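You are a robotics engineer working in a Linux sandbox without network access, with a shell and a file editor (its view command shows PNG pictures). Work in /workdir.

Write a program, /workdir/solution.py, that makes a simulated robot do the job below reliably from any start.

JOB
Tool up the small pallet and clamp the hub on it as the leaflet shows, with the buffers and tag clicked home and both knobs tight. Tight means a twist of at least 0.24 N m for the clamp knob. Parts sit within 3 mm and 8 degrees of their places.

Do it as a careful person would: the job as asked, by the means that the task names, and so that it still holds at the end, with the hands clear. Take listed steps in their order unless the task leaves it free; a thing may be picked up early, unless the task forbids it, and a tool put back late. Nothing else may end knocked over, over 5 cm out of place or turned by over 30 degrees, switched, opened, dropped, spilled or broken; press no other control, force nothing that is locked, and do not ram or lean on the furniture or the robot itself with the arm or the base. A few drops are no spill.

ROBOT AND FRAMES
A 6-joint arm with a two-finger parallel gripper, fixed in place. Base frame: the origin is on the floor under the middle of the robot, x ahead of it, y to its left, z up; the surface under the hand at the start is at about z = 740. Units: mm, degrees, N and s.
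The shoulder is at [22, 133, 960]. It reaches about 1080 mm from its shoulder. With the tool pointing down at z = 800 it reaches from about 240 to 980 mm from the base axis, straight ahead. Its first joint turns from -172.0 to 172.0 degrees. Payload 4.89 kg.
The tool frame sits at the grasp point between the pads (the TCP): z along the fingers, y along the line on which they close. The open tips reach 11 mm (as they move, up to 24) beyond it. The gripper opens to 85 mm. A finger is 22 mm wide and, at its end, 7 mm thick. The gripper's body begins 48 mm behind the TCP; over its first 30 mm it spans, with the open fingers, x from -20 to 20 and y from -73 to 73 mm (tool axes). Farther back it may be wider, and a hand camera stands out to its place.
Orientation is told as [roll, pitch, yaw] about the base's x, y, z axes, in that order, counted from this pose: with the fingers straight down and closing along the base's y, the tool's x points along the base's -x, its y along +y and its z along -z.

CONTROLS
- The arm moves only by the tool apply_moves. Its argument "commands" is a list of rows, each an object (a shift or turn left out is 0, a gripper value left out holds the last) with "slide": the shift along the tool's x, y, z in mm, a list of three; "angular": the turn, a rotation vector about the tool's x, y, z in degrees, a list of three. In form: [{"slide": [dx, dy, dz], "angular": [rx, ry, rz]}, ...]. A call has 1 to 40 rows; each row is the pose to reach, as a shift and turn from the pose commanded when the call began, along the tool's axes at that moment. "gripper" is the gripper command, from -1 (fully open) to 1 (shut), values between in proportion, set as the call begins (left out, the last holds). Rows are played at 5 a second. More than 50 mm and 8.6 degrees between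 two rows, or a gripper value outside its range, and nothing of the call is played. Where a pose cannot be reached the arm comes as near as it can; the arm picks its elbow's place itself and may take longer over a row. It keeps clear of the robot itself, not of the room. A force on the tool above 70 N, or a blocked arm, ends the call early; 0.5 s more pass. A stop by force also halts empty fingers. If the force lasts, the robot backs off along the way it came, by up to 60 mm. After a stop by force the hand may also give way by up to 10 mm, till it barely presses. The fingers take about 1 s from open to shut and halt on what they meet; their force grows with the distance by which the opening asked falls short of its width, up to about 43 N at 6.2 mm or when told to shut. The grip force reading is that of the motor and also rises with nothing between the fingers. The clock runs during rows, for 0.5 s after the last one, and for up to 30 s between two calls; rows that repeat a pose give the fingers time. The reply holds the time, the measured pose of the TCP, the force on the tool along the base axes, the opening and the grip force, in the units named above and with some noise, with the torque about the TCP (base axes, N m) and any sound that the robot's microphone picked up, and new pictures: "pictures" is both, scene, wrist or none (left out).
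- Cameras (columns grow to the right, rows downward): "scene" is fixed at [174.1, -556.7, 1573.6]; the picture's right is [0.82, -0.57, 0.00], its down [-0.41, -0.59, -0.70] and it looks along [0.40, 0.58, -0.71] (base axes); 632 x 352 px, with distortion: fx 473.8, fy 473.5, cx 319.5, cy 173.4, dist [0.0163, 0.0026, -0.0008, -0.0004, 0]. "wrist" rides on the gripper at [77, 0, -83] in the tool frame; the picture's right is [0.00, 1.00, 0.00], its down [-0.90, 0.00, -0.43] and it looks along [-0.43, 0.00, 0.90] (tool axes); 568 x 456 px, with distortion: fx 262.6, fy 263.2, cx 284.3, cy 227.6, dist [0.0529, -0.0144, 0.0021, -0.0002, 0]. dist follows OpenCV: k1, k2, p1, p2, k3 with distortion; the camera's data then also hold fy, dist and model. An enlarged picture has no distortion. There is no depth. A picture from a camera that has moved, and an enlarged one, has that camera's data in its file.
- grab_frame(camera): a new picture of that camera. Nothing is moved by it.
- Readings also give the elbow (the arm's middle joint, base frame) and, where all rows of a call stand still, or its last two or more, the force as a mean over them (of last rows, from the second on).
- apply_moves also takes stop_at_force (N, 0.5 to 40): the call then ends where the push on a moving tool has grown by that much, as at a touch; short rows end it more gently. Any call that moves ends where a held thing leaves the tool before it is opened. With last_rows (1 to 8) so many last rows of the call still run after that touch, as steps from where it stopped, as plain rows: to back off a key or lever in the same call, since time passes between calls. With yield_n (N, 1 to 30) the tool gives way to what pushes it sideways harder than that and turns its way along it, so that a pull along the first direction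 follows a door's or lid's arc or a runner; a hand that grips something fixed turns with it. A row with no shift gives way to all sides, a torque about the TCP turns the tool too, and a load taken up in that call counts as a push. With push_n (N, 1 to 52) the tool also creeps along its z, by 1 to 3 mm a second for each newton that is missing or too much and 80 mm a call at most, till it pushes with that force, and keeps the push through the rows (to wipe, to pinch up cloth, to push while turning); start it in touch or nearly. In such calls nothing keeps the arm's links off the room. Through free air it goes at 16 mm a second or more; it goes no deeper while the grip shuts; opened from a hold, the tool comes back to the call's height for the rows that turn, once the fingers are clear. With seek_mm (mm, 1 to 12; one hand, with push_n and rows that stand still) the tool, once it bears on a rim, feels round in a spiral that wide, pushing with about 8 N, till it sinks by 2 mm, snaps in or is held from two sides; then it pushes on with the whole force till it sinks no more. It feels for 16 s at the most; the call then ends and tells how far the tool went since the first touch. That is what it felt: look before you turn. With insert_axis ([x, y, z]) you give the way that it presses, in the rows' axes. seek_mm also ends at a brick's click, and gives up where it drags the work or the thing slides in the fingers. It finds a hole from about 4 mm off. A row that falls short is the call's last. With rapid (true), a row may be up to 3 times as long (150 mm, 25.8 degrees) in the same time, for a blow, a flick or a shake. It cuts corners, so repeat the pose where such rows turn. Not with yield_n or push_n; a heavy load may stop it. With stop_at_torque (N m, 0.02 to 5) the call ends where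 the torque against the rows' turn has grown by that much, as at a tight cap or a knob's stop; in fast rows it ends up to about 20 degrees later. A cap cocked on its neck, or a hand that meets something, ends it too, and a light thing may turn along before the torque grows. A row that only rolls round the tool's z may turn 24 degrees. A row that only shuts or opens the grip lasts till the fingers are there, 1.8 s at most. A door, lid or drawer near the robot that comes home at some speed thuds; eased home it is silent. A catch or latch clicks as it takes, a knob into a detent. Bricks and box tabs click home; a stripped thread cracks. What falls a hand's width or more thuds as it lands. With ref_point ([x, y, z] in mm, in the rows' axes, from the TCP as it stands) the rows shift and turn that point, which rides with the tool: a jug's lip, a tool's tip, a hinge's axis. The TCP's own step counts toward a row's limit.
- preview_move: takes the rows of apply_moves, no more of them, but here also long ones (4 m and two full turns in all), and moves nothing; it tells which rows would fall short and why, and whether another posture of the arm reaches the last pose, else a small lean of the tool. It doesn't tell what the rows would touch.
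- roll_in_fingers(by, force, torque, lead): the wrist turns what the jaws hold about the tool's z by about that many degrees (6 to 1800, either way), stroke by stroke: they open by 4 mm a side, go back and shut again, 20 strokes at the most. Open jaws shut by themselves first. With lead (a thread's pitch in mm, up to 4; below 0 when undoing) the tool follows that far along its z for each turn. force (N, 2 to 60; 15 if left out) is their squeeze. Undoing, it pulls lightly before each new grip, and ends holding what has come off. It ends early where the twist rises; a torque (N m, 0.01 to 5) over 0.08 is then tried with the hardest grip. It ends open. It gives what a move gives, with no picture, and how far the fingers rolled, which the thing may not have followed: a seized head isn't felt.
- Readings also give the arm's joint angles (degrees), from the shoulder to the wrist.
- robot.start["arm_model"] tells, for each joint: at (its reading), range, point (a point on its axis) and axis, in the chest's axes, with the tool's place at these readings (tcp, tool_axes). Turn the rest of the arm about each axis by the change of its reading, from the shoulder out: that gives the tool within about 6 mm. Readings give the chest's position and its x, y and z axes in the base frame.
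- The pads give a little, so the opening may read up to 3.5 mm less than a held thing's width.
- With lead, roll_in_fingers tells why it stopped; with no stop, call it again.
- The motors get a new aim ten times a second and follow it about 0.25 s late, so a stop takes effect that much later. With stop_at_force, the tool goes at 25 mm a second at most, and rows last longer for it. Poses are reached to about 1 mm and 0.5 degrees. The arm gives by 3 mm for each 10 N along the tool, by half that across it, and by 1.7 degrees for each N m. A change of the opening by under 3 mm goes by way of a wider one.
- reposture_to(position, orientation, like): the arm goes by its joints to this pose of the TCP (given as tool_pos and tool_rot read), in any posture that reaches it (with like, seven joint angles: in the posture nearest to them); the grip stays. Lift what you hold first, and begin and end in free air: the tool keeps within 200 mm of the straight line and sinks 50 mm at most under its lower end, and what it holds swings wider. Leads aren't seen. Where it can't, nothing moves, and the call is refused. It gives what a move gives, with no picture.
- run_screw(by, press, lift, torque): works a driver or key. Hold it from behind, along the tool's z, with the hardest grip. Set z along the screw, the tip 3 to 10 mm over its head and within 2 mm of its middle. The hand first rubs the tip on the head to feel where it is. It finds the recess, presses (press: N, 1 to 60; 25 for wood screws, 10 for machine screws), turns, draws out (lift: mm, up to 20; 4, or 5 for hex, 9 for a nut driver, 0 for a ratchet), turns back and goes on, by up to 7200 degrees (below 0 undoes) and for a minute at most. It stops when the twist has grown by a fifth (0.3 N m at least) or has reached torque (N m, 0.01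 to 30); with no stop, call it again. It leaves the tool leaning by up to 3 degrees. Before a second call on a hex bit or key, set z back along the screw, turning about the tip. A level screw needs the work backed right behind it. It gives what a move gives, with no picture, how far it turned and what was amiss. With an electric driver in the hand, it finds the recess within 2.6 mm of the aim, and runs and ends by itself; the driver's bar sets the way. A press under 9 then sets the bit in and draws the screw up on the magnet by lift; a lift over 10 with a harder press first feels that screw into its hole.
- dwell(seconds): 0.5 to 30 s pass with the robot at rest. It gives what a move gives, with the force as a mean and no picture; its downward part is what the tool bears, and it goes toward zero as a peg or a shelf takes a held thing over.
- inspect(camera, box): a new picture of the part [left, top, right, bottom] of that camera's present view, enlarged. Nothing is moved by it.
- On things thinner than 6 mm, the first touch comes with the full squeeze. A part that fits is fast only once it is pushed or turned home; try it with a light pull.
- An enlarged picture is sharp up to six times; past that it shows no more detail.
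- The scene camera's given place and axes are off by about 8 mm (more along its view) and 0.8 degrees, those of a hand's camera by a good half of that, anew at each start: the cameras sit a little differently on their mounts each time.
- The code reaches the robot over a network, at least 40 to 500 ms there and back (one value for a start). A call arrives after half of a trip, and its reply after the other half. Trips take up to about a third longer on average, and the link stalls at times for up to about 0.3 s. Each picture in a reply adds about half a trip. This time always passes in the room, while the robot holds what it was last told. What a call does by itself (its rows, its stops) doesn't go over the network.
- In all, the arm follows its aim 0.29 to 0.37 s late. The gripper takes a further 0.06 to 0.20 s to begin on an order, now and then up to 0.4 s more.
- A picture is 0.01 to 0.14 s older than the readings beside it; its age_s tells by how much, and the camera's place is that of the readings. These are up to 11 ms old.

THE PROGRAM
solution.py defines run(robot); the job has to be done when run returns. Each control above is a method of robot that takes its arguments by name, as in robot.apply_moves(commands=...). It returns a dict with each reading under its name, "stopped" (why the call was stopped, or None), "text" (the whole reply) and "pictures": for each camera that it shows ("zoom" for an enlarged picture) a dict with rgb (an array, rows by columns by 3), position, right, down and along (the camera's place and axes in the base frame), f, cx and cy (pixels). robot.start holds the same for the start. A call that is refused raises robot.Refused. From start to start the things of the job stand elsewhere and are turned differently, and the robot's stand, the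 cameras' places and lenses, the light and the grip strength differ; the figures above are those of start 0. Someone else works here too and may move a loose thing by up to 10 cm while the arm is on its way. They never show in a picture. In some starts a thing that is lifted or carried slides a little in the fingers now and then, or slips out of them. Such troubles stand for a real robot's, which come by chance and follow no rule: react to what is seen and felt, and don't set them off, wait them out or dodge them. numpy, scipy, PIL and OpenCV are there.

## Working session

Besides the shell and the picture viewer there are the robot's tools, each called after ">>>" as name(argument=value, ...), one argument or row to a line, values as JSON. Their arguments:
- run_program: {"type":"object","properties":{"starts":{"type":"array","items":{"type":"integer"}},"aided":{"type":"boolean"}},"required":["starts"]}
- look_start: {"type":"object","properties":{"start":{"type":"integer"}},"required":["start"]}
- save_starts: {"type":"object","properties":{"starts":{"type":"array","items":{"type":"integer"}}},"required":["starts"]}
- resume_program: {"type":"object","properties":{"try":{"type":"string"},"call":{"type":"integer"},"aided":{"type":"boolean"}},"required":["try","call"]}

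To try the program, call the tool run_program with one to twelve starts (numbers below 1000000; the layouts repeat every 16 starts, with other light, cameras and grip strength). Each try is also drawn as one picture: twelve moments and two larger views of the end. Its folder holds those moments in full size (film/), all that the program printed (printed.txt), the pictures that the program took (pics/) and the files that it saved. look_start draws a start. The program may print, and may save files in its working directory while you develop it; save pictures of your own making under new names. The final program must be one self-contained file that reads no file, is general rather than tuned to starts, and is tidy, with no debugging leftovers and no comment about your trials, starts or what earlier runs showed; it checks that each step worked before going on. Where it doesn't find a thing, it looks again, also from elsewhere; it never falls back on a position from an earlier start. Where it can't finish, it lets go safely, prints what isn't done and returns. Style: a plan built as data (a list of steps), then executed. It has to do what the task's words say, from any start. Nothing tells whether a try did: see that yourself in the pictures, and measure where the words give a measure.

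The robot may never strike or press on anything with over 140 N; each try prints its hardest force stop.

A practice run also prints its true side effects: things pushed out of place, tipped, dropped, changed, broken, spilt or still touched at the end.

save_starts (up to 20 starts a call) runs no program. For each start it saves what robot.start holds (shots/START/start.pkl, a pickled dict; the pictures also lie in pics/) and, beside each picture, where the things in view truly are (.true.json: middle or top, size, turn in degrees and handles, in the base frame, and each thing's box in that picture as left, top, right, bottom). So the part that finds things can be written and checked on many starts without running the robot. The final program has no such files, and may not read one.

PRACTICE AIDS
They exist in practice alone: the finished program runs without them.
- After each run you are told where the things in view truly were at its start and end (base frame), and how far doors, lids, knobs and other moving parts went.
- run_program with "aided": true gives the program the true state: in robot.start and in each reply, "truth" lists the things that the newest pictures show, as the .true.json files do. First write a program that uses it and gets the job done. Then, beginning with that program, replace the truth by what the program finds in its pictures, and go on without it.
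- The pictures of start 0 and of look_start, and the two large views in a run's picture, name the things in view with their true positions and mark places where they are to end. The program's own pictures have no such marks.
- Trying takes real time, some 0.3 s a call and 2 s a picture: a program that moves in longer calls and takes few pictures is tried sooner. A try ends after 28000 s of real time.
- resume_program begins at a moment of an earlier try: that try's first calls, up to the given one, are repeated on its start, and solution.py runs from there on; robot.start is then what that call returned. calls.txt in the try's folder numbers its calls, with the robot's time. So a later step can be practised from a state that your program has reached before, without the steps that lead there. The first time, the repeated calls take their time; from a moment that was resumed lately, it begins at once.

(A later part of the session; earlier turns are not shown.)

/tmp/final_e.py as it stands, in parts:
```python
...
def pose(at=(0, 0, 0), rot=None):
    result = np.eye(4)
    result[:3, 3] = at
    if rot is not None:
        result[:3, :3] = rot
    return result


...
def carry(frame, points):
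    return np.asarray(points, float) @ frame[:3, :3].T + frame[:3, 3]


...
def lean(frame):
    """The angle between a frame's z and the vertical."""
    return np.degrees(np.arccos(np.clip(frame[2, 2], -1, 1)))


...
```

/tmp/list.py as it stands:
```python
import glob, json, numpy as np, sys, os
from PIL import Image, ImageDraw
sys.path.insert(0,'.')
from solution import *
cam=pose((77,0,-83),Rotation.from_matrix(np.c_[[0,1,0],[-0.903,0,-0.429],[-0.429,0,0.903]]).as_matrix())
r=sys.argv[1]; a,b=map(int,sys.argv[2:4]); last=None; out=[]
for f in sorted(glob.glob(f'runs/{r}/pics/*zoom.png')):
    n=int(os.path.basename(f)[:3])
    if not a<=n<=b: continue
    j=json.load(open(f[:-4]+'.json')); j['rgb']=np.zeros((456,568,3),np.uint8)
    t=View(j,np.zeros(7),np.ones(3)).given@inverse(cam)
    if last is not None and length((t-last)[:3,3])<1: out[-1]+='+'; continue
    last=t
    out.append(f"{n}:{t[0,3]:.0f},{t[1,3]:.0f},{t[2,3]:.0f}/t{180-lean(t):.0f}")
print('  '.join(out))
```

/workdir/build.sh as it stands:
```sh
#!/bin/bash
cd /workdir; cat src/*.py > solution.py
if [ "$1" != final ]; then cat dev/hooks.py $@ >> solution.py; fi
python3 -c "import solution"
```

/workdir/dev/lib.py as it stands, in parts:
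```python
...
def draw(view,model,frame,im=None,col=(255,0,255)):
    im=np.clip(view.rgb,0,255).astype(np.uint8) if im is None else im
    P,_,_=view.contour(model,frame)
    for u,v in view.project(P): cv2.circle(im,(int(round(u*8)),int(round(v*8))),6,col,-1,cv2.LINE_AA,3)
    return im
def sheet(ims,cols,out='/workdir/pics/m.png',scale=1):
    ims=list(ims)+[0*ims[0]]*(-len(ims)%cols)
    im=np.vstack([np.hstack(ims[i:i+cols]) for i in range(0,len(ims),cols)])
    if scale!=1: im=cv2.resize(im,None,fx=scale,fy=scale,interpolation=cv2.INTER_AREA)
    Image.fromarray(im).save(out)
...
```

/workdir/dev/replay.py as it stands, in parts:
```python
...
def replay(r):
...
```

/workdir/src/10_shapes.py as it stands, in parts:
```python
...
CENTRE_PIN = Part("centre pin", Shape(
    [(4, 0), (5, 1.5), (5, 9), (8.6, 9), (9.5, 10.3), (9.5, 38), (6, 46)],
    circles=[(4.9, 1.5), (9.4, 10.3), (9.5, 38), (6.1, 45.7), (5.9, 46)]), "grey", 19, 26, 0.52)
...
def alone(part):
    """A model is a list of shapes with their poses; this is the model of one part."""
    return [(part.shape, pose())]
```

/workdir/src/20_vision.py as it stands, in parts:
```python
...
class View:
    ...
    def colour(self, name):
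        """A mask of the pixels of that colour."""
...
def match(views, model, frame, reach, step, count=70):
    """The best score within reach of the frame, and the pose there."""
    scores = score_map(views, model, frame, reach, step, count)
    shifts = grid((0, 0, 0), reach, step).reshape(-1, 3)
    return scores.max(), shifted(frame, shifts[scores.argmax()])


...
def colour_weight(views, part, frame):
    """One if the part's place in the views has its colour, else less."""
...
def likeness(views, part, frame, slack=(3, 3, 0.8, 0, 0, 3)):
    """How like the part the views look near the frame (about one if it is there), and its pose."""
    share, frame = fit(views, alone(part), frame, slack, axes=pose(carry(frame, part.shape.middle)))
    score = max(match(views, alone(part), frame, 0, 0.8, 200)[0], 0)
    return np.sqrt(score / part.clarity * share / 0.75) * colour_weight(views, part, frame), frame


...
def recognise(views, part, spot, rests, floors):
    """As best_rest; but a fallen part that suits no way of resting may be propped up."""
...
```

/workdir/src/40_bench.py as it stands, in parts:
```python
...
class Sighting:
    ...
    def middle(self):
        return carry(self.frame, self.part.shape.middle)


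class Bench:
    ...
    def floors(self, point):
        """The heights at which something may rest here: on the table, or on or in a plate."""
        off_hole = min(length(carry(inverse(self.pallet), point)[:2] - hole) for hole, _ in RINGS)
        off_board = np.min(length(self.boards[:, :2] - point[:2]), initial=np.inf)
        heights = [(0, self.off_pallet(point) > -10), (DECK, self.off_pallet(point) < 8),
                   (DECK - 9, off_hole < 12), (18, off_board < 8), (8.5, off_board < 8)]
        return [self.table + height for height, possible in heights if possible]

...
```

>>> resume_program(
  try="061_start400068",
  call=155,
)

```text
start 400068: the program ran to its end; ended at 415 s after 69 calls; force stops 0; side effects: none; picture: runs/065_start400068/film.png
truly, at the start (base frame, mm): small pallet middle [559.0, 252.0, 773.0], turned -80.0 degrees; rest pad middle [547.0, 636.0, 752.0], turned 120.0 degrees; rest pad middle [638.0, 438.0, 752.0], turned -11.0 degrees; rest pad middle [534.0, 581.0, 752.0], turned -170.0 degrees; centre pin middle [686.0, 670.0, 763.0], turned -42.0 degrees; index pin middle [707.0, 280.0, 758.0], turned -110.0 degrees; heel post middle [708.0, 224.0, 762.0], turned 36.0 degrees; strap clamp middle [533.0, 471.0, 746.0], turned -15.0 degrees; heel post middle [811.0, -77.0, 762.0], turned 12.0 degrees; strap clamp middle [524.0, -104.0, 746.0], turned 12.0 degrees; flanged hub middle [764.0, 585.0, 756.0], turned -89.0 degrees; corner buffer middle [809.0, -27.0, 753.0], turned -6.0 degrees; corner buffer middle [774.0, 74.0, 753.0], turned -35.0 degrees; corner buffer middle [710.0, 143.0, 753.0], turned 101.0 degrees; corner buffer middle [462.0, 68.0, 753.0], turned -98.0 degrees; data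 tag middle [608.0, -192.0, 750.0], turned -151.0 degrees
truly, at the end (base frame, mm): small pallet middle [558.0, 253.0, 773.0], turned -80.0 degrees; rest pad middle [547.0, 636.0, 752.0], turned 120.0 degrees; rest pad middle [638.0, 438.0, 752.0], turned -11.0 degrees; rest pad middle [534.0, 581.0, 752.0], turned -170.0 degrees; centre pin middle [686.0, 670.0, 763.0], turned -42.0 degrees; index pin middle [707.0, 280.0, 758.0], turned -110.0 degrees; heel post middle [708.0, 224.0, 762.0], turned 36.0 degrees; strap clamp middle [533.0, 471.0, 746.0], turned -15.0 degrees; heel post middle [811.0, -77.0, 762.0], turned 12.0 degrees; flanged hub middle [764.0, 585.0, 756.0], turned -89.0 degrees; corner buffer middle [607.0, 369.0, 760.0], turned 123.0 degrees; corner buffer middle [473.0, 346.0, 760.0], turned 76.0 degrees; corner buffer middle [643.0, 160.0, 760.0], turned 51.0 degrees; corner buffer middle [509.0, 137.0, 760.0], turned 172.0 degrees; clamp knob middle [766.0, 247.0, 753.0], turned 134.0 degrees; clamp knob middle [778.0, 141.0, 753.0], turned 120.0 degrees
                                                                                                                                                                                                                                                                                                                                                                                                                                                                                                                                                                                                                                                                                                                                                                                                                                                                                                                                                                                                                                                                                                                                                                                                                                                                                                                                              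                                                                                                                                                                                                                                                                                                                                                                                                                                                                                                                                                                                                                                                                                                                                                                                                                                                                                                                                                                                                                                                                                                                                                                                                                     calls 224 pics 22 cpu 21 real 93
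```

```bash
cd /workdir && grep -v -E "^      #|pallet|^ *$" runs/065_start400068/printed.txt | cut -c1-200 | head -70
```

```text
== corner buffer (-106, 68) call 156 t286.9 cpu0
    grasp [-26.  38.] r 764 
     match locate likeness 0.8 [827.  113.4 756.6] lean102.6 yaw63.6
    grasp [-26.  38.] r 764 
     match confirm likeness 0.82 [827.4 113.2 756.5] lean103.6 yaw63.5
     match confirm likeness 0.71 [827.3 113.5 756.6] lean103.6 yaw63.4
    grasp [-26.  38.] r 765 
    inhand 0 [-15.63   1.94  24.58] ax[52.1 -0.1] yaw89.2 exp [-15.25   0.02  24.14] ax[52.1 -0.1] yaw89.3
  set_down [-15.63   1.94  24.58] ax[52.1 -0.1] yaw89.2
    inhand 0 [-13.73   0.21  26.06] ax[50.3  0. ] yaw89.3 exp [-15.63   1.94  24.58] ax[52.1 -0.1] yaw89.2
== corner buffer (-106, 68) call 172 t318.7 cpu4
    grasp [-17.  -0.] r 436 
     match locate likeness 0.3 [500.3   1.8 741.4] lean3.8 yaw33.1
  stock strap clamp 1.19 [ 523. -104.  747.]; data tag 1.11 [ 607. -191.  751.]; corner buffer 0.71 [502.  -3. 752.] LEAN90
Setback: the corner buffer was not where it had been seen.
== corner buffer (-106, 68) call 185 t334.0 cpu18
    grasp [-60. -62.] r 442 
     match locate likeness 0.87 [495.6   8.4 751.5] lean90.0 yaw-149.8
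    grasp [-60. -62.] r 443 
     match confirm likeness 0.92 [495.7   8.7 751.2] lean90.0 yaw-149.9
     match confirm likeness 0.9 [495.9   8.8 751.3] lean90.0 yaw-150.0
    grasp [-60. -62.] r 443 
    inhand 0 [ 3.85  0.14 31.85] ax[-27.1   0. ] yaw-90.1 exp [ 4.36 -0.   33.16] ax[-27.   0.] yaw-90.0
  set_down [ 3.85  0.14 31.85] ax[-27.1   0. ] yaw-90.1
    inhand 0 [ 3.91  0.11 31.89] ax[-27.4   0. ] yaw-90.1 exp [ 3.85  0.14 31.85] ax[-27.1   0. ] yaw-90.1
== corner buffer (-106, 68) call 201 t377.4 cpu20
    grasp [-19.  -0.] r 435 
     match locate likeness 1.04 [495.1  10.  741.7] lean0.1 yaw-108.8
    grasp [-19.  -0.] r 435 
     match confirm likeness 1.06 [495.1  10.  741.5] lean0.0 yaw0.0
     match confirm likeness 0.99 [494.9  10.1 741.9] lean0.0 yaw-0.0
    grasp [-20.  -0.] r 435 
    inhand 0 [ 0.58  0.18 36.88] ax[ 0.  -0.1] yaw160.1 exp [ 0.49  0.03 36.71] ax[ 0.2 -0.1] yaw160.1
    inhand 0 [ 0.37  0.09 37.21] ax[-0.1 -0.1] yaw160.1 exp [ 0.58  0.07 36.88] ax[ 0.  -0.1] yaw160.1
    lower left -0.19 xy [-0.4  -0.94] ['snap']
     match examine likeness 0.9 [606.6 369.6 747.7] lean0.0 yaw-80.4
    examine [0. 0. 0.] 0.69
DONE
                                                                                                                                                                                                        
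```

```bash
cd /workdir && ./build.sh final && cp solution.py /tmp/final_f.py && awk 'length>100' solution.py; python3 -m pyflakes solution.py 2>&1 | head; grep -n -i -E "truth|open\(|pickle|debug|trial|start [0-9]|DEV" solution.py; diff /tmp/final_e.py solution.py; df -h /workdir | tail -1
```

```text
python3.13: No module named pyflakes
247a248,254
>     @property
>     def slants(self):
>         """The ways in which it may be propped against something."""
>         rotations = [turn(x=-angle) for angle in (18, 36, 54, 72, 108, 126, 144, 162)]
>         return [pose(-(self.shape.hull @ rotation[2]).min() * UP, rotation)
>                 for rotation in rotations]
> 
602c609
< def recognise(views, part, spot, rests, floors):
---
> def best_rest(views, part, spot, rests, floors):
618a626,638
>     return score, frame
> 
> 
> def free_likeness(views, part, frame):
>     """As likeness, with the part free to lean and to rise off its floor."""
>     for _ in range(3):
>         score, frame = likeness(views, part, frame, (3, 3, 4, 10, 10, 5))
>     return score, frame
> 
> 
> def recognise(views, part, spot, rests, floors):
>     """As best_rest; but a fallen part that suits no way of resting may be propped up."""
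>     score, frame = best_rest(views, part, spot, rests, floors)
620,623c640,644
<         propped = frame
<         for _ in range(3):
<             other, propped = likeness(views, part, propped, (3, 3, 4, 10, 10, 5))
<         if other > max(0.85, score + 0.15):
---
>         guesses = [frame]
>         if score > 0.5:
>             guesses.append(best_rest(views, part, spot, part.slants, floors)[1])
>         other, propped = best(free_likeness(views, part, guess) for guess in guesses)
>         if other > max(0.85 if part.colour == "grey" else 0.7, score + 0.08):
939a961,967
>     def look_at(self, sighting, margin):
>         """An enlarged picture of a loose part, with the things that may hide some of it."""
>         others = [(other.part.shape, other.frame) for other in self.loose
>                   if other.score > 0.85 and 0 < length(other.middle - sighting.middle) < 120]
>         view = self.look(sighting.middle, sighting.part.shape.size + margin)
>         return view.behind(self.fixtures()[1:] + others)
> 
1429c1457
<             above = bench.look(sighting.middle, 35 + part.shape.size).behind(bench.fixtures()[1:])
---
>             above = bench.look_at(sighting, 35)
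1442a1471,1485
>     def confirm(self, sighting, above):
>         """Takes the part's exact pose with one more picture, from where the fingers set out."""
>         bench, part, former = self.bench, sighting.part, sighting.frame
>         close = bench.look_at(sighting, 8)
>         score, sighting.frame = recognise([above, close], part, sighting.middle, part.rests,
>                                           bench.floors(sighting.middle))
>         if score < SURE and not is_upright(former):
>             score, sighting.frame = free_likeness([above, close], part, former)
>         scores = [score]
>         if close.shows(sighting.middle[None]):
>             scores.append(likeness([close], part, sighting.frame)[0])
>         plain = is_upright(sighting.frame) and part.colour != "grey"
>         if min(scores) < LIKELY or max(scores) < SURE + 0.06 * plain or bench.is_fitted(sighting):
>             self.dismiss(sighting)
> 
1448,1453c1491
<         close = bench.look(sighting.middle, part.shape.size + 8).behind(bench.fixtures()[1:])
<         score, sighting.frame = recognise([above, close], part, sighting.middle, part.rests,
<                                           bench.floors(sighting.middle))
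<         scores = score, likeness([close], part, sighting.frame)[0]
<         if min(scores) < LIKELY or max(scores) < SURE or bench.is_fitted(sighting):
<             self.dismiss(sighting)
---
>         self.confirm(sighting, above)
/dev/vda        252G  8.4G   73G  11% /
```

>>> run_program(
  starts=[400085,400102,400119,400136,400153,400170],
)

```text
start 400085: the program ran to its end; ended at 1394 s after 551 calls; force stops 0; side effects: none; picture: runs/066_start400085/film.png
truly, at the start (base frame, mm): small pallet middle [710.0, 300.0, 773.0], turned -90.0 degrees; rest pad middle [479.0, 332.0, 752.0], turned 178.0 degrees; rest pad middle [554.0, 280.0, 752.0], turned -71.0 degrees; rest pad middle [651.0, 476.0, 752.0], turned -130.0 degrees; centre pin middle [803.0, 487.0, 763.0], turned 77.0 degrees; index pin middle [489.0, 297.0, 758.0], turned -21.0 degrees; heel post middle [506.0, 80.0, 762.0], turned -146.0 degrees; strap clamp middle [448.0, 532.0, 746.0], turned -72.0 degrees; heel post middle [930.0, 63.0, 762.0], turned -61.0 degrees; strap clamp middle [500.0, 167.0, 746.0], turned -41.0 degrees; flanged hub middle [835.0, 706.0, 756.0], turned -83.0 degrees; corner buffer middle [720.0, -161.0, 753.0], turned -152.0 degrees; corner buffer middle [559.0, 347.0, 753.0], turned 4.0 degrees; corner buffer middle [516.0, -31.0, 753.0], turned -177.0 degrees; corner buffer middle [833.0, 244.0, 753.0], turned -60.0 degrees; data tag middle [765.0, 131.0, 750.0], turned -142.0 degrees
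truly, at the end (base frame, mm): small pallet middle [708.0, 300.0, 773.0], turned -90.0 degrees; rest pad middle [690.0, 269.0, 758.0], turned 110.0 degrees; centre pin middle [709.0, 300.0, 769.0], turned 61.0 degrees; index pin middle [674.0, 300.0, 764.0], turned -90.0 degrees; heel post middle [708.0, 397.0, 768.0], turned -56.0 degrees; strap clamp middle [708.0, 230.0, 789.0], turned -90.0 degrees; heel post middle [708.0, 204.0, 768.0], turned -61.0 degrees; strap clamp middle [708.0, 372.0, 789.0], turned 91.0 degrees; flanged hub middle [709.0, 300.0, 787.0], turned 0.0 degrees; corner buffer middle [776.0, 406.0, 760.0], turned -103.0 degrees; corner buffer middle [640.0, 406.0, 760.0], turned 75.0 degrees; corner buffer middle [777.0, 194.0, 760.0], turned 164.0 degrees; corner buffer middle [641.0, 194.0, 760.0], turned -151.0 degrees; data tag middle [642.0, 356.0, 759.0], turned 18.0 degrees; clamp knob middle [708.0, 236.0, 808.0], turned 84.0 degrees; clamp knob middle [708.0, 364.0, 808.0], turned 159.0 degrees
Setback: a move ended early (stopped in row 8: the held thing left the tool; the commanded pose is now the measured one).
The clamp knob at (-64, 0) took a twist of 0.47 N m.
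The clamp knob at (64, 0) took a twist of 0.44 N m.
The pallet is tooled up, and the hub is clamped.

start 400102: the program ran to its end; ended at 1266 s after 523 calls; force stops 0; side effects: none; picture: runs/066_start400102/film.png
truly, at the start (base frame, mm): small pallet middle [656.0, 210.0, 773.0], turned -3.0 degrees; rest pad middle [502.0, 339.0, 752.0], turned -139.0 degrees; rest pad middle [832.0, 310.0, 752.0], turned 0.0 degrees; rest pad middle [746.0, 384.0, 752.0], turned 175.0 degrees; centre pin middle [919.0, 448.0, 763.0], turned -27.0 degrees; index pin middle [602.0, 381.0, 758.0], turned -166.0 degrees; heel post middle [520.0, -59.0, 762.0], turned 13.0 degrees; strap clamp middle [833.0, 627.0, 746.0], turned -152.0 degrees; heel post middle [745.0, -206.0, 762.0], turned -95.0 degrees; strap clamp middle [487.0, 48.0, 746.0], turned 44.0 degrees; flanged hub middle [825.0, 495.0, 756.0], turned -99.0 degrees; corner buffer middle [829.0, -18.0, 753.0], turned 32.0 degrees; corner buffer middle [645.0, -200.0, 753.0], turned 88.0 degrees; corner buffer middle [826.0, 157.0, 753.0], turned -156.0 degrees; corner buffer middle [563.0, -39.0, 753.0], turned -119.0 degrees; data tag middle [605.0, 36.0, 750.0], turned -142.0 degrees
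truly, at the end (base frame, mm): small pallet middle [655.0, 211.0, 773.0], turned -3.0 degrees; rest pad middle [658.0, 247.0, 758.0], turned 161.0 degrees; centre pin middle [656.0, 212.0, 769.0], turned -133.0 degrees; index pin middle [654.0, 177.0, 764.0], turned 170.0 degrees; heel post middle [751.0, 206.0, 768.0], turned 40.0 degrees; strap clamp middle [585.0, 216.0, 789.0], turned 176.0 degrees; heel post middle [559.0, 217.0, 768.0], turned 102.0 degrees; strap clamp middle [727.0, 207.0, 789.0], turned -3.0 degrees; flanged hub middle [656.0, 212.0, 787.0], turned -94.0 degrees; corner buffer middle [765.0, 273.0, 760.0], turned 118.0 degrees; corner buffer middle [757.0, 137.0, 760.0], turned 103.0 degrees; corner buffer middle [554.0, 286.0, 760.0], turned -49.0 degrees; corner buffer middle [545.0, 150.0, 760.0], turned 108.0 degrees; data tag middle [595.0, 149.0, 759.0], turned 115.0 degrees; clamp knob middle [719.0, 207.0, 808.0], turned -95.0 degrees; clamp knob middle [592.0, 215.0, 808.0], turned 9.0 degrees
The clamp knob at (-64, 0) took a twist of 0.42 N m.
The clamp knob at (64, 0) took a twist of 0.41 N m.
The pallet is tooled up, and the hub is clamped.

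start 400119: the program ran to its end; ended at 1437 s after 573 calls; force stops 0; side effects: none; picture: runs/066_start400119/film.png
truly, at the start (base frame, mm): small pallet middle [640.0, 303.0, 773.0], turned -12.0 degrees; rest pad middle [825.0, 451.0, 752.0], turned -147.0 degrees; rest pad middle [821.0, 509.0, 752.0], turned 6.0 degrees; rest pad middle [780.0, 737.0, 752.0], turned 114.0 degrees; centre pin middle [517.0, 454.0, 763.0], turned -4.0 degrees; index pin middle [617.0, 632.0, 758.0], turned -86.0 degrees; heel post middle [537.0, -106.0, 762.0], turned -41.0 degrees; strap clamp middle [592.0, 484.0, 746.0], turned -15.0 degrees; heel post middle [722.0, 158.0, 762.0], turned 30.0 degrees; strap clamp middle [593.0, 105.0, 746.0], turned 152.0 degrees; flanged hub middle [830.0, 610.0, 756.0], turned -90.0 degrees; corner buffer middle [791.0, 146.0, 753.0], turned -98.0 degrees; corner buffer middle [868.0, -33.0, 753.0], turned 134.0 degrees; corner buffer middle [826.0, 205.0, 753.0], turned -78.0 degrees; corner buffer middle [578.0, -84.0, 753.0], turned -177.0 degrees; data tag middle [792.0, -142.0, 750.0], turned 118.0 degrees
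truly, at the end (base frame, mm): small pallet middle [639.0, 304.0, 773.0], turned -12.0 degrees; rest pad middle [646.0, 339.0, 758.0], turned -140.0 degrees; centre pin middle [639.0, 304.0, 769.0], turned 13.0 degrees; index pin middle [631.0, 269.0, 764.0], turned -108.0 degrees; heel post middle [733.0, 283.0, 768.0], turned -13.0 degrees; strap clamp middle [708.0, 289.0, 789.0], turned -11.0 degrees; heel post middle [545.0, 324.0, 768.0], turned -171.0 degrees; strap clamp middle [568.0, 318.0, 789.0], turned 168.0 degrees; flanged hub middle [639.0, 304.0, 787.0], turned 78.0 degrees; corner buffer middle [549.0, 392.0, 760.0], turned -10.0 degrees; corner buffer middle [757.0, 348.0, 760.0], turned 163.0 degrees; corner buffer middle [728.0, 215.0, 760.0], turned -120.0 degrees; corner buffer middle [521.0, 260.0, 760.0], turned 21.0 degrees; data tag middle [570.0, 251.0, 759.0], turned 16.0 degrees; clamp knob middle [701.0, 290.0, 808.0], turned 139.0 degrees; clamp knob middle [576.0, 317.0, 808.0], turned 147.0 degrees
Setback: a move ended early (stopped in row 9: the held thing left the tool; the commanded pose is now the measured one).
The clamp knob at (-64, 0) took a twist of 0.44 N m.
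The clamp knob at (64, 0) took a twist of 0.42 N m.
The pallet is tooled up, and the hub is clamped.

start 400136: the program ran to its end; ended at 1178 s after 499 calls; force stops 0; side effects: none; picture: runs/066_start400136/film.png
truly, at the start (base frame, mm): small pallet middle [661.0, 147.0, 773.0], turned 91.0 degrees; rest pad middle [571.0, 457.0, 752.0], turned 110.0 degrees; rest pad middle [802.0, 274.0, 752.0], turned -154.0 degrees; rest pad middle [741.0, 358.0, 752.0], turned 48.0 degrees; centre pin middle [749.0, 548.0, 763.0], turned -104.0 degrees; index pin middle [543.0, 298.0, 758.0], turned 87.0 degrees; heel post middle [842.0, -95.0, 762.0], turned -43.0 degrees; strap clamp middle [484.0, 242.0, 746.0], turned -6.0 degrees; heel post middle [490.0, -40.0, 762.0], turned 138.0 degrees; strap clamp middle [608.0, -19.0, 746.0], turned 1.0 degrees; flanged hub middle [789.0, 433.0, 756.0], turned -90.0 degrees; corner buffer middle [658.0, -275.0, 753.0], turned 111.0 degrees; corner buffer middle [529.0, 58.0, 753.0], turned -178.0 degrees; corner buffer middle [503.0, -85.0, 753.0], turned -4.0 degrees; corner buffer middle [728.0, -316.0, 753.0], turned 43.0 degrees; data tag middle [785.0, 38.0, 750.0], turned 43.0 degrees
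truly, at the end (base frame, mm): small pallet middle [659.0, 148.0, 773.0], turned 91.0 degrees; rest pad middle [623.0, 147.0, 758.0], turned -163.0 degrees; centre pin middle [659.0, 148.0, 769.0], turned -133.0 degrees; index pin middle [694.0, 149.0, 764.0], turned 68.0 degrees; heel post middle [658.0, 244.0, 768.0], turned 48.0 degrees; strap clamp middle [658.0, 218.0, 789.0], turned 91.0 degrees; heel post middle [661.0, 51.0, 768.0], turned 79.0 degrees; strap clamp middle [660.0, 77.0, 789.0], turned -89.0 degrees; flanged hub middle [659.0, 148.0, 787.0], turned -89.0 degrees; corner buffer middle [593.0, 41.0, 760.0], turned 42.0 degrees; corner buffer middle [725.0, 255.0, 760.0], turned -148.0 degrees; corner buffer middle [729.0, 43.0, 760.0], turned -33.0 degrees; corner buffer middle [589.0, 253.0, 760.0], turned -166.0 degrees; data tag middle [726.0, 93.0, 759.0], turned 34.0 degrees; clamp knob middle [660.0, 84.0, 808.0], turned 167.0 degrees; clamp knob middle [658.0, 212.0, 808.0], turned -6.0 degrees
The clamp knob at (-64, 0) took a twist of 0.39 N m.
The clamp knob at (64, 0) took a twist of 0.40 N m.
The pallet is tooled up, and the hub is clamped.

start 400153: the program ran to its end; ended at 1295 s after 542 calls; force stops 0; side effects: none; picture: runs/066_start400153/film.png
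truly, at the start (base frame, mm): small pallet middle [670.0, 355.0, 773.0], turned -2.0 degrees; rest pad middle [616.0, 712.0, 752.0], turned 51.0 degrees; rest pad middle [617.0, 519.0, 752.0], turned 22.0 degrees; rest pad middle [839.0, 495.0, 752.0], turned -159.0 degrees; centre pin middle [817.0, 714.0, 763.0], turned -64.0 degrees; index pin middle [758.0, 482.0, 758.0], turned 161.0 degrees; heel post middle [802.0, 150.0, 762.0], turned -56.0 degrees; strap clamp middle [809.0, 638.0, 746.0], turned 168.0 degrees; heel post middle [700.0, 214.0, 762.0], turned 9.0 degrees; strap clamp middle [623.0, 205.0, 746.0], turned -13.0 degrees; flanged hub middle [646.0, 807.0, 756.0], turned -106.0 degrees; corner buffer middle [507.0, 123.0, 753.0], turned -57.0 degrees; corner buffer middle [787.0, -30.0, 753.0], turned -105.0 degrees; corner buffer middle [488.0, 258.0, 753.0], turned 175.0 degrees; corner buffer middle [657.0, -48.0, 753.0], turned 96.0 degrees; data tag middle [743.0, 217.0, 750.0], turned -142.0 degrees
truly, at the end (base frame, mm): small pallet middle [671.0, 355.0, 773.0], turned -2.0 degrees; rest pad middle [673.0, 390.0, 758.0], turned 99.0 degrees; rest pad middle [640.0, 337.0, 758.0], turned -171.0 degrees; centre pin middle [672.0, 355.0, 769.0], turned 113.0 degrees; index pin middle [670.0, 320.0, 764.0], turned 128.0 degrees; heel post middle [767.0, 351.0, 768.0], turned -48.0 degrees; strap clamp middle [742.0, 352.0, 789.0], turned -2.0 degrees; heel post middle [575.0, 358.0, 768.0], turned 167.0 degrees; strap clamp middle [601.0, 357.0, 789.0], turned 178.0 degrees; flanged hub middle [672.0, 355.0, 787.0], turned -2.0 degrees; corner buffer middle [780.0, 419.0, 760.0], turned -29.0 degrees; corner buffer middle [568.0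, 426.0, 760.0], turned 63.0 degrees; corner buffer middle [563.0, 291.0, 760.0], turned 3.0 degrees; corner buffer middle [775.0, 283.0, 760.0], turned 104.0 degrees; data tag middle [613.0, 291.0, 759.0], turned 96.0 degrees; clamp knob middle [735.0, 352.0, 808.0], turned -121.0 degrees
The clamp knob at (-64, 0) took a twist of 0.45 N m.
The clamp knob at (64, 0) took a twist of 0.44 N m.
The pallet is tooled up, and the hub is clamped.

start 400170: the program ran to its end; ended at 1369 s after 527 calls; force stops 0; side effects: none; picture: runs/066_start400170/film.png
truly, at the start (base frame, mm): small pallet middle [660.0, 200.0, 773.0], turned -90.0 degrees; rest pad middle [780.0, 354.0, 752.0], turned -83.0 degrees; rest pad middle [498.0, 659.0, 752.0], turned 106.0 degrees; rest pad middle [573.0, 449.0, 752.0], turned 144.0 degrees; centre pin middle [594.0, 364.0, 763.0], turned -15.0 degrees; heel post middle [658.0, -211.0, 762.0], turned -60.0 degrees; strap clamp middle [486.0, 301.0, 746.0], turned -104.0 degrees; heel post middle [742.0, -210.0, 762.0], turned -156.0 degrees; strap clamp middle [637.0, 26.0, 746.0], turned -9.0 degrees; flanged hub middle [786.0, 506.0, 756.0], turned -86.0 degrees; corner buffer middle [788.0, -186.0, 753.0], turned -93.0 degrees; corner buffer middle [758.0, 20.0, 753.0], turned 108.0 degrees; corner buffer middle [562.0, -78.0, 753.0], turned -147.0 degrees; corner buffer middle [521.0, 107.0, 753.0], turned -117.0 degrees; data tag middle [468.0, 30.0, 750.0], turned -133.0 degrees; clamp knob middle [676.0, 370.0, 753.0], turned -84.0 degrees
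truly, at the end (base frame, mm): small pallet middle [659.0, 199.0, 773.0], turned -89.0 degrees; rest pad middle [641.0, 168.0, 758.0], turned -13.0 degrees; centre pin middle [659.0, 199.0, 769.0], turned -24.0 degrees; index pin middle [624.0, 198.0, 764.0], turned 100.0 degrees; heel post middle [658.0, 295.0, 768.0], turned 48.0 degrees; strap clamp middle [660.0, 128.0, 789.0], turned -89.0 degrees; heel post middle [660.0, 103.0, 768.0], turned 155.0 degrees; strap clamp middle [659.0, 269.0, 789.0], turned 90.0 degrees; flanged hub middle [659.0, 198.0, 787.0], turned -89.0 degrees; corner buffer middle [590.0, 304.0, 760.0], turned 33.0 degrees; corner buffer middle [592.0, 92.0, 760.0], turned 9.0 degrees; corner buffer middle [726.0, 306.0, 760.0], turned -84.0 degrees; corner buffer middle [728.0, 94.0, 760.0], turned -147.0 degrees; data tag middle [592.0, 254.0, 759.0], turned -102.0 degrees; clamp knob middle [658.0, 263.0, 808.0], turned -95.0 degrees; clamp knob middle [660.0, 135.0, 808.0], turned -153.0 degrees
Setback: the rest pad was not where it had been seen.
The clamp knob at (-64, 0) took a twist of 0.41 N m.
The clamp knob at (64, 0) took a twist of 0.46 N m.
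The pallet is tooled up, and the hub is clamped.
```

>>> run_program(
  starts=[400187,400204,400221,400238,400255],
)

```text
start 400187: the program ran to its end; ended at 1837 s after 729 calls; force stops 0; side effects: none; picture: runs/067_start400187/film.png
truly, at the start (base frame, mm): small pallet middle [660.0, 350.0, 773.0], turned -90.0 degrees; rest pad middle [658.0, 745.0, 752.0], turned 161.0 degrees; rest pad middle [533.0, 728.0, 752.0], turned -55.0 degrees; rest pad middle [722.0, 520.0, 752.0], turned 169.0 degrees; centre pin middle [502.0, 378.0, 763.0], turned 145.0 degrees; index pin middle [533.0, 584.0, 758.0], turned 100.0 degrees; heel post middle [435.0, 182.0, 762.0], turned 21.0 degrees; strap clamp middle [488.0, 448.0, 746.0], turned 82.0 degrees; heel post middle [712.0, 162.0, 762.0], turned 176.0 degrees; strap clamp middle [570.0, -78.0, 746.0], turned -45.0 degrees; flanged hub middle [782.0, 687.0, 756.0], turned 106.0 degrees; corner buffer middle [513.0, 152.0, 753.0], turned 83.0 degrees; corner buffer middle [480.0, 265.0, 753.0], turned 160.0 degrees; corner buffer middle [525.0, 92.0, 753.0], turned -107.0 degrees; corner buffer middle [783.0, 203.0, 753.0], turned -119.0 degrees; data tag middle [427.0, 224.0, 750.0], turned 15.0 degrees
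truly, at the end (base frame, mm): small pallet middle [660.0, 350.0, 773.0], turned -90.0 degrees; rest pad middle [641.0, 320.0, 758.0], turned 11.0 degrees; centre pin middle [660.0, 351.0, 769.0], turned 135.0 degrees; index pin middle [625.0, 351.0, 764.0], turned 79.0 degrees; heel post middle [659.0, 255.0, 768.0], turned -54.0 degrees; strap clamp middle [659.0, 280.0, 789.0], turned -90.0 degrees; heel post middle [660.0, 447.0, 768.0], turned -111.0 degrees; strap clamp middle [661.0, 422.0, 789.0], turned 91.0 degrees; flanged hub middle [661.0, 351.0, 787.0], turned -180.0 degrees; corner buffer middle [727.0, 244.0, 760.0], turned 63.0 degrees; corner buffer middle [591.0, 245.0, 760.0], turned 41.0 degrees; corner buffer middle [592.0, 457.0, 760.0], turned 12.0 degrees; corner buffer middle [728.0, 456.0, 760.0], turned -103.0 degrees; data tag middle [594.0, 407.0, 759.0], turned 108.0 degrees; clamp knob middle [659.0, 286.0, 808.0], turned -174.0 degrees; clamp knob middle [660.0, 414.0, 808.0], turned 67.0 degrees
Setback: a move ended early (stopped in row 14: the held thing left the tool; the commanded pose is now the measured one).
Setback: a move ended early (stopped in row 20: the held thing left the tool; the commanded pose is now the measured one).
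Setback: the heel post was not where it had been seen.
Setback: the heel post was not where it had been seen.
Setback: the heel post was not where it had been seen.
Setback: no heel post was in sight.
Setback: a move ended early (stopped in row 9: the held thing left the tool; the commanded pose is now the measured one).
Setback: a move ended early (stopped in row 20: the held thing left the tool; the commanded pose is now the measured one).
The clamp knob at (-64, 0) took a twist of 0.36 N m.
The clamp knob at (64, 0) took a twist of 0.43 N m.
The pallet is tooled up, and the hub is clamped.

start 400204: the program ran to its end; ended at 1481 s after 551 calls; force stops 0; side effects: none; picture: runs/067_start400204/film.png
truly, at the start (base frame, mm): small pallet middle [710.0, 200.0, 773.0], turned -90.0 degrees; rest pad middle [490.0, 461.0, 752.0], turned 176.0 degrees; rest pad middle [836.0, 285.0, 752.0], turned 33.0 degrees; rest pad middle [802.0, 630.0, 752.0], turned -120.0 degrees; centre pin middle [555.0, 546.0, 763.0], turned -171.0 degrees; index pin middle [585.0, 298.0, 758.0], turned 58.0 degrees; heel post middle [553.0, 50.0, 762.0], turned -178.0 degrees; strap clamp middle [589.0, 422.0, 746.0], turned -104.0 degrees; heel post middle [574.0, -8.0, 762.0], turned -40.0 degrees; strap clamp middle [517.0, 185.0, 746.0], turned 92.0 degrees; flanged hub middle [827.0, 516.0, 756.0], turned -92.0 degrees; corner buffer middle [582.0, 164.0, 753.0], turned 59.0 degrees; corner buffer middle [843.0, -216.0, 753.0], turned -29.0 degrees; corner buffer middle [578.0, -203.0, 753.0], turned 171.0 degrees; corner buffer middle [752.0, -212.0, 753.0], turned -35.0 degrees; data tag middle [885.0, -48.0, 750.0], turned -4.0 degrees
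truly, at the end (base frame, mm): small pallet middle [710.0, 201.0, 773.0], turned -90.0 degrees; rest pad middle [692.0, 170.0, 758.0], turned -172.0 degrees; centre pin middle [710.0, 202.0, 769.0], turned 159.0 degrees; index pin middle [675.0, 201.0, 764.0], turned 38.0 degrees; heel post middle [710.0, 106.0, 768.0], turned 112.0 degrees; strap clamp middle [710.0, 273.0, 789.0], turned 91.0 degrees; heel post middle [710.0, 297.0, 768.0], turned 60.0 degrees; strap clamp middle [711.0, 131.0, 789.0], turned -90.0 degrees; flanged hub middle [710.0, 202.0, 787.0], turned -90.0 degrees; corner buffer middle [642.0, 95.0, 760.0], turned -51.0 degrees; corner buffer middle [778.0, 95.0, 760.0], turned -80.0 degrees; corner buffer middle [642.0, 307.0, 760.0], turned -39.0 degrees; corner buffer middle [778.0, 307.0, 760.0], turned 14.0 degrees; data tag middle [644.0, 257.0, 759.0], turned 28.0 degrees; clamp knob middle [710.0, 137.0, 808.0], turned 127.0 degrees; clamp knob middle [710.0, 265.0, 808.0], turned 13.0 degrees
Setback: the fingers did not close on the rest pad.
Setback: the rest pad was not where it had been seen.
The clamp knob at (-64, 0) took a twist of 0.42 N m.
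The clamp knob at (64, 0) took a twist of 0.41 N m.
The pallet is tooled up, and the hub is clamped.

start 400221: the program ran to its end; ended at 1620 s after 641 calls; force stops 0; side effects: none; picture: runs/067_start400221/film.png
truly, at the start (base frame, mm): small pallet middle [686.0, 229.0, 773.0], turned -97.0 degrees; rest pad middle [801.0, 693.0, 752.0], turned -66.0 degrees; rest pad middle [642.0, 394.0, 752.0], turned -159.0 degrees; rest pad middle [547.0, 317.0, 752.0], turned -90.0 degrees; centre pin middle [456.0, 671.0, 763.0], turned 149.0 degrees; index pin middle [720.0, 413.0, 758.0], turned -130.0 degrees; heel post middle [503.0, 251.0, 762.0], turned 44.0 degrees; strap clamp middle [466.0, 367.0, 746.0], turned 60.0 degrees; heel post middle [638.0, -166.0, 762.0], turned -8.0 degrees; strap clamp middle [417.0, 99.0, 746.0], turned 74.0 degrees; flanged hub middle [780.0, 560.0, 756.0], turned -90.0 degrees; corner buffer middle [831.0, -7.0, 753.0], turned 5.0 degrees; corner buffer middle [541.0, 242.0, 753.0], turned -1.0 degrees; corner buffer middle [685.0, -178.0, 753.0], turned -156.0 degrees; corner buffer middle [544.0, -137.0, 753.0], turned 8.0 degrees; data tag middle [497.0, 162.0, 750.0], turned -32.0 degrees
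truly, at the end (base frame, mm): small pallet middle [685.0, 228.0, 773.0], turned -97.0 degrees; rest pad middle [664.0, 200.0, 758.0], turned -37.0 degrees; centre pin middle [685.0, 228.0, 769.0], turned 113.0 degrees; index pin middle [651.0, 232.0, 764.0], turned -136.0 degrees; heel post middle [697.0, 323.0, 768.0], turned 107.0 degrees; strap clamp middle [694.0, 299.0, 789.0], turned 86.0 degrees; heel post middle [674.0, 132.0, 768.0], turned -64.0 degrees; strap clamp middle [677.0, 157.0, 789.0], turned -96.0 degrees; flanged hub middle [686.0, 228.0, 787.0], turned -98.0 degrees; corner buffer middle [631.0, 341.0, 760.0], turned 88.0 degrees; corner buffer middle [605.0, 131.0, 760.0], turned -107.0 degrees; corner buffer middle [766.0, 325.0, 760.0], turned -72.0 degrees; corner buffer middle [740.0, 115.0, 760.0], turned -29.0 degrees; data tag middle [627.0, 292.0, 759.0], turned 121.0 degrees; clamp knob middle [693.0, 292.0, 808.0], turned -178.0 degrees; clamp knob middle [678.0, 165.0, 808.0], turned 21.0 degrees
Setback: the clamp knob does not sit in its place.
Setback: the fingers met something on the way to the clamp knob.
Setback: the fingers met something on the way to the clamp knob.
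Setback: the fingers met something on the way to the clamp knob.
Setback: the fingers met something on the way to the clamp knob.
Setback: the fingers met something on the way to the clamp knob.
Setback: the clamp knob was not where it had been seen.
The clamp knob at (-64, 0) took a twist of 0.46 N m.
The clamp knob at (64, 0) took a twist of 0.36 N m.
The pallet is tooled up, and the hub is clamped.

start 400238: the program ran to its end; ended at 1355 s after 497 calls; force stops 0; side effects: none; picture: runs/067_start400238/film.png
truly, at the start (base frame, mm): small pallet middle [610.0, 137.0, 773.0], turned -124.0 degrees; rest pad middle [441.0, 267.0, 752.0], turned 81.0 degrees; rest pad middle [780.0, 389.0, 752.0], turned -159.0 degrees; rest pad middle [462.0, 352.0, 752.0], turned -39.0 degrees; centre pin middle [541.0, 435.0, 763.0], turned 112.0 degrees; index pin middle [495.0, 398.0, 758.0], turned 172.0 degrees; heel post middle [777.0, -51.0, 762.0], turned 71.0 degrees; strap clamp middle [598.0, 329.0, 746.0], turned -165.0 degrees; heel post middle [751.0, -305.0, 762.0], turned -39.0 degrees; strap clamp middle [491.0, -51.0, 746.0], turned 179.0 degrees; flanged hub middle [767.0, 551.0, 756.0], turned -93.0 degrees; corner buffer middle [813.0, -125.0, 753.0], turned -80.0 degrees; corner buffer middle [629.0, -295.0, 753.0], turned -74.0 degrees; corner buffer middle [783.0, 65.0, 753.0], turned -125.0 degrees; corner buffer middle [663.0, -56.0, 761.0], turned 90.0 degrees; data tag middle [730.0, -262.0, 750.0], turned -11.0 degrees
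truly, at the end (base frame, mm): small pallet middle [610.0, 138.0, 773.0], turned -124.0 degrees; rest pad middle [578.0, 123.0, 758.0], turned -33.0 degrees; centre pin middle [610.0, 139.0, 769.0], turned 78.0 degrees; index pin middle [581.0, 158.0, 764.0], turned 149.0 degrees; strap clamp middle [650.0, 197.0, 789.0], turned 57.0 degrees; heel post middle [557.0, 59.0, 768.0], turned -123.0 degrees; strap clamp middle [571.0, 80.0, 789.0], turned -125.0 degrees; flanged hub middle [611.0, 139.0, 787.0], turned -123.0 degrees; corner buffer middle [613.0, 264.0, 760.0], turned 17.0 degrees; corner buffer middle [607.0, 12.0, 760.0], turned -98.0 degrees; corner buffer middle [726.0, 188.0, 760.0], turned -109.0 degrees; corner buffer middle [494.0, 88.0, 760.0], turned -34.0 degrees; data tag middle [587.0, 221.0, 759.0], turned 145.0 degrees; clamp knob middle [646.0, 191.0, 808.0], turned 8.0 degrees; clamp knob middle [574.0, 85.0, 808.0], turned -93.0 degrees; buffer board middle [638.0, -105.0, 749.0], turned -90.0 degrees
The clamp knob at (-64, 0) took a twist of 0.37 N m.
The clamp knob at (64, 0) took a twist of 0.44 N m.
The pallet is tooled up, and the hub is clamped.

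start 400255: the program ran to its end; ended at 1824 s after 653 calls; force stops 0; side effects: none; picture: runs/067_start400255/film.png
truly, at the start (base frame, mm): small pallet middle [665.0, 269.0, 773.0], turned -92.0 degrees; rest pad middle [695.0, 720.0, 752.0], turned -35.0 degrees; rest pad middle [841.0, 547.0, 752.0], turned 55.0 degrees; rest pad middle [594.0, 758.0, 752.0], turned 152.0 degrees; centre pin middle [728.0, 542.0, 763.0], turned -25.0 degrees; index pin middle [745.0, 728.0, 758.0], turned -102.0 degrees; heel post middle [575.0, -65.0, 762.0], turned 14.0 degrees; strap clamp middle [765.0, 474.0, 746.0], turned 116.0 degrees; heel post middle [478.0, 21.0, 762.0], turned 95.0 degrees; strap clamp middle [530.0, 149.0, 746.0], turned -97.0 degrees; flanged hub middle [420.0, 481.0, 756.0], turned 117.0 degrees; corner buffer middle [819.0, -151.0, 753.0], turned 165.0 degrees; corner buffer middle [794.0, -96.0, 753.0], turned 70.0 degrees; corner buffer middle [841.0, -57.0, 753.0], turned 104.0 degrees; corner buffer middle [415.0, 94.0, 753.0], turned -46.0 degrees; data tag middle [818.0, 25.0, 750.0], turned -64.0 degrees
truly, at the end (base frame, mm): small pallet middle [665.0, 269.0, 773.0], turned -92.0 degrees; rest pad middle [695.0, 720.0, 752.0], turned -35.0 degrees; rest pad middle [841.0, 547.0, 752.0], turned 55.0 degrees; rest pad middle [594.0, 758.0, 752.0], turned 152.0 degrees; centre pin middle [728.0, 542.0, 763.0], turned -25.0 degrees; heel post middle [575.0, -65.0, 762.0], turned 14.0 degrees; strap clamp middle [765.0, 474.0, 746.0], turned 116.0 degrees; flanged hub middle [420.0, 481.0, 756.0], turned 117.0 degrees; corner buffer middle [736.0, 373.0, 760.0], turned 40.0 degrees; corner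 buffer middle [600.0, 377.0, 760.0], turned -158.0 degrees; data tag middle [601.0, 327.0, 759.0], turned 104.0 degrees; clamp knob middle [518.0, 620.0, 753.0], turned 56.0 degrees; folding rule middle [710.0, -280.0, 757.0], turned -10.0 degrees
Setback: the corner buffer was not where it had been seen.
Setback: the centre pin was not where it had been seen.
Setback: the centre pin was not where it had been seen.
Setback: the centre pin was not where it had been seen.
Setback: the centre pin was not where it had been seen.
Setback: the centre pin was not where it had been seen.
Setback: the centre pin was not where it had been seen.
Setback: the centre pin was not where it had been seen.
Setback: no centre pin was in sight.
Setback: the centre pin was not where it had been seen.
Setback: the centre pin was not where it had been seen.
Setback: no centre pin was in sight.
Setback: the centre pin was not where it had been seen.
Setback: the centre pin was not where it had been seen.
Setback: the centre pin was not where it had been seen.
Setback: the place cannot be seen.
Setback: no centre pin was in sight.
Setback: the centre pin was not where it had been seen.
Setback: the centre pin was not where it had been seen.
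Setback: the place cannot be seen.
Setback: no centre pin was in sight.
Setback: the centre pin was not where it had been seen.
Setback: the centre pin was not where it had been seen.
Setback: the centre pin was not where it had been seen.
Setback: the centre pin was not where it had been seen.
Not done: set the centre pin at (0, 0) on the pallet.
Not done: set the rest pad at (0, 36) on the pallet.
Not done: set the rest pad at (-31.18, -18) on the pallet.
Not done: set the rest pad at (31.18, -18) on the pallet.
Not done: set the heel post at (-96, 0) on the pallet.
Not done: set the heel post at (96, 0) on the pallet.
Not done: set the flanged hub at (0, 0) on the pallet.
Not done: set the strap clamp at (-71, 0) on the pallet.
Not done: set the strap clamp at (71, 0) on the pallet.
Not done: screw the clamp knob at (-64, 0) on the pallet.
Not done: screw the clamp knob at (64, 0) on the pallet.
Not done: tighten the clamp knob at (-64, 0) on the pallet.
Not done: tighten the clamp knob at (64, 0) on the pallet.
```

```bash
cd /workdir && python3 /tmp/list.py 067_start400255 190 330
```

```text
192:441,232,777/t1  195:772,433,883/t0  197:736,372,823/t0+  206:726,357,865/t1  209:852,21,884/t0  212:818,25,826/t0  216:817,25,776/t0  220:535,354,880/t0  222:601,328,822/t0+  231:619,320,864/t0  235:712,637,836/t21  239:735,706,821/t22  242:742,722,774/t22  245:487,354,798/t22  253:533,383,870/t0  256:480,353,827/t0  259:482,354,778/t0  262:698,293,880/t0  265:630,270,825/t0+  273:611,265,871/t0  276:756,560,894/t0  279:728,543,836/t0  283:623,561,1030/t0+  286:723,437,1031/t0+  289:679,534,1030/t0+  295:757,560,894/t0  298:727,543,836/t0  301:622,561,1030/t0+  304:724,436,1029/t0+  308:677,535,1031/t0+  314:757,560,893/t0  317:728,544,835/t0  320:623,560,1032/t0+  323:724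,436,1030/t0+  326:677,534,1031/t0+
```

```bash
cd /workdir && cat > /tmp/r4.py <<'E'
exec(open('/workdir/dev/replay.py').read())
b,view=replay('067_start400255')
print(b.mount,b.tint)
print([(s.part.name,s.middle.round(),round(s.score,2)) for s in b.loose if s.part.colour=='grey'])
s=[x for x in b.loose if x.part is CENTRE_PIN][0]
V=[view(276),view(279,31)]
sc,fr=recognise(V,CENTRE_PIN,s.middle,CENTRE_PIN.rests,b.floors(s.middle)); print(sc,lean(fr),carry(fr,CENTRE_PIN.shape.middle))
sc,fr=recognise(V,CENTRE_PIN,s.middle,[pose()],b.floors(s.middle)); print(sc,lean(fr),carry(fr,CENTRE_PIN.shape.middle))
for v in V: print(likeness([v],CENTRE_PIN,fr)[0],colour_weight([v],CENTRE_PIN,fr),match([v],alone(CENTRE_PIN),fr,0,0.8,200)[0])
sheet([draw(v,alone(CENTRE_PIN),fr) for v in V]+[np.dstack([v.colour('grey')*255]*3) for v in V],2,scale=0.8)
E
python3 /tmp/r4.py
```

```text
[-3.57  0.51  7.77  0.11 -0.22  0.32 -0.38] [0.95 1.   1.05]
[('heel post', array([575., -65., 763.]), np.float64(1.07)), ('flanged hub', array([420., 480., 756.]), np.float64(1.07)), ('centre pin', array([727., 542., 763.]), np.float64(0.93)), ('heel post', array([477.,  21., 763.]), np.float64(0.89))]
0.8769115574013493 0.0 [727.41 542.69 762.83]
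0.8769115574013493 0.0 [727.41 542.69 762.83]
0.9134626751793891 1.0 0.5098666339055253
0.42180981360467046 0.4133333969116212 0.5559953043730874
```

View /workdir/pics/m.png

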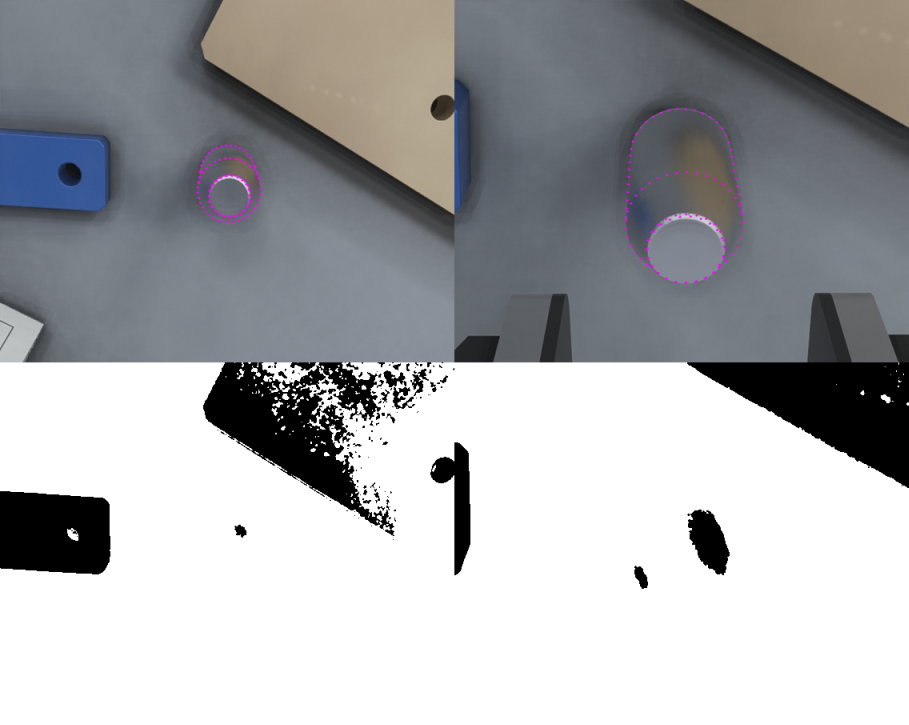

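```bash
cd /workdir && python3 /tmp/list.py 067_start400221 480 760; echo; python3 /tmp/list.py 067_start400187 330 700
```

```text
483:678,279,914/t1  486:588,329,1031/t0+  489:655,182,1031/t0+  492:731,305,1030/t0+  496:710,269,881/t0  500:657,314,836/t0  510:596,373,855/t20  513:643,327,837/t20  520:586,220,818/t40  525:660,311,832/t0  532:578,389,817/t40  536:629,269,834/t40  542:733,296,876/t18  545:629,269,831/t40  552:732,295,876/t18  555:673,331,855/t18  560:511,339,818/t0  567:522,376,878/t13  570:416,365,1032/t0+  573:512,238,1030/t0+  576:561,373,1031/t0+  581:829,409,865/t0  584:770,398,827/t0  587:771,398,778/t0  590:702,360,931/t1  592:695,290,872/t1+  605:673,282,914/t1  608:521,351,883/t23  612:518,307,819/t23  615:518,326,771/t23  618:526,355,792/t67  625:573,370,865/t0  628:519,343,828/t0  631:519,343,779/t0  634:671,93,931/t0  636:679,163,873/t0+  649:669,181,915/t0  652:685,306,914/t0  657:692,291,833/t0  664:679,277,916/t0  667:662,149,916/t0  672:678,164,833/t0  696:660,154,914/t0

330:640,356,862/t8  333:493,194,872/t1  336:434,183,836/t0  340:434,182,787/t0  345:481,398,1032/t0+  348:572,268,1032/t0+  351:623,403,1031/t0+  356:496,288,859/t0  359:554,292,814/t0  365:480,294,794/t0  373:486,424,780/t62  376:480,358,788/t62  379:477,315,764/t62  384:366,333,1031/t0+  388:461,208,1032/t0+  391:508,343,1031/t0+  396:715,487,884/t17  399:552,467,1032/t0+  402:649,340,1030/t0+  405:696,475,1031/t0+  410:770,163,874/t0  413:711,164,837/t0  416:711,162,785/t0  419:670,516,882/t0  421:660,446,833/t0+  429:655,427,874/t0  433:836,563,884/t20  436:683,543,1003/t15+  439:777,412,1003/t15+  442:763,503,1017/t30+  448:758,568,957/t30+  451:849,436,957/t30+  454:889,560,1018/t30+  459:440,-4,1055/t0+  462:386,194,1055/t0+  465:237,336,1057/t0+  468:289,533,1056/t0+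  471:485,394,1055/t0+  474:609,185,1056/t0+  477:636,-54,1056/t0+  480:824,-90,1056/t11+  483:822,109,1056/t11+  486:768,303,1055/t11+  489:665,476,1056/t11+  492:521,616,1055/t11+  495:346,716,1055/t11+  500:579,399,826/t57  503:532,364,792/t57  506:498,339,765/t57  509:460,309,807/t33  516:531,330,874/t0  519:474,315,836/t0  523:475,313,786/t0  529:409,327,1033/t0+  532:497,191,1030/t0+  535:552,324,1030/t0+  539:503,307,874/t23  542:544,292,816/t23  546:524,299,770/t23  551:404,328,1031/t0+  554:497,199,1031/t0+  557:551,332,1031/t0+  561:495,397,779/t62  565:500,331,789/t62  569:502,259,770/t23  572:488,269,798/t67  579:534,265,875/t0  582:474,252,838/t0  586:475,253,786/t0  589:671,186,882/t0  591:660,254,832/t0+  600:656,275,876/t0  603:757,595,836/t22  606:775,665,822/t22  609:780,682,778/t22  612:481,316,803/t22  619:528,341,872/t0  622:475,312,835/t0  626:476,315,780/t0  629:725,327,919/t0  631:660,351,862/t0+  640:641,356,894/t0  643:611,-119,861/t1  646:570,-78,816/t0  649:569,-77,767/t0  652:659,492,930/t0  654:659,423,862/t0+  667:661,402,897/t1  670:495,509,857/t0  673:487,449,819/t0  676:488,450,766/t0  680:660,209,931/t0  682:659,279,861/t0+  692:660,302,896/t0  695:847,-113,865/t0  698:790,-95,827/t0
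```

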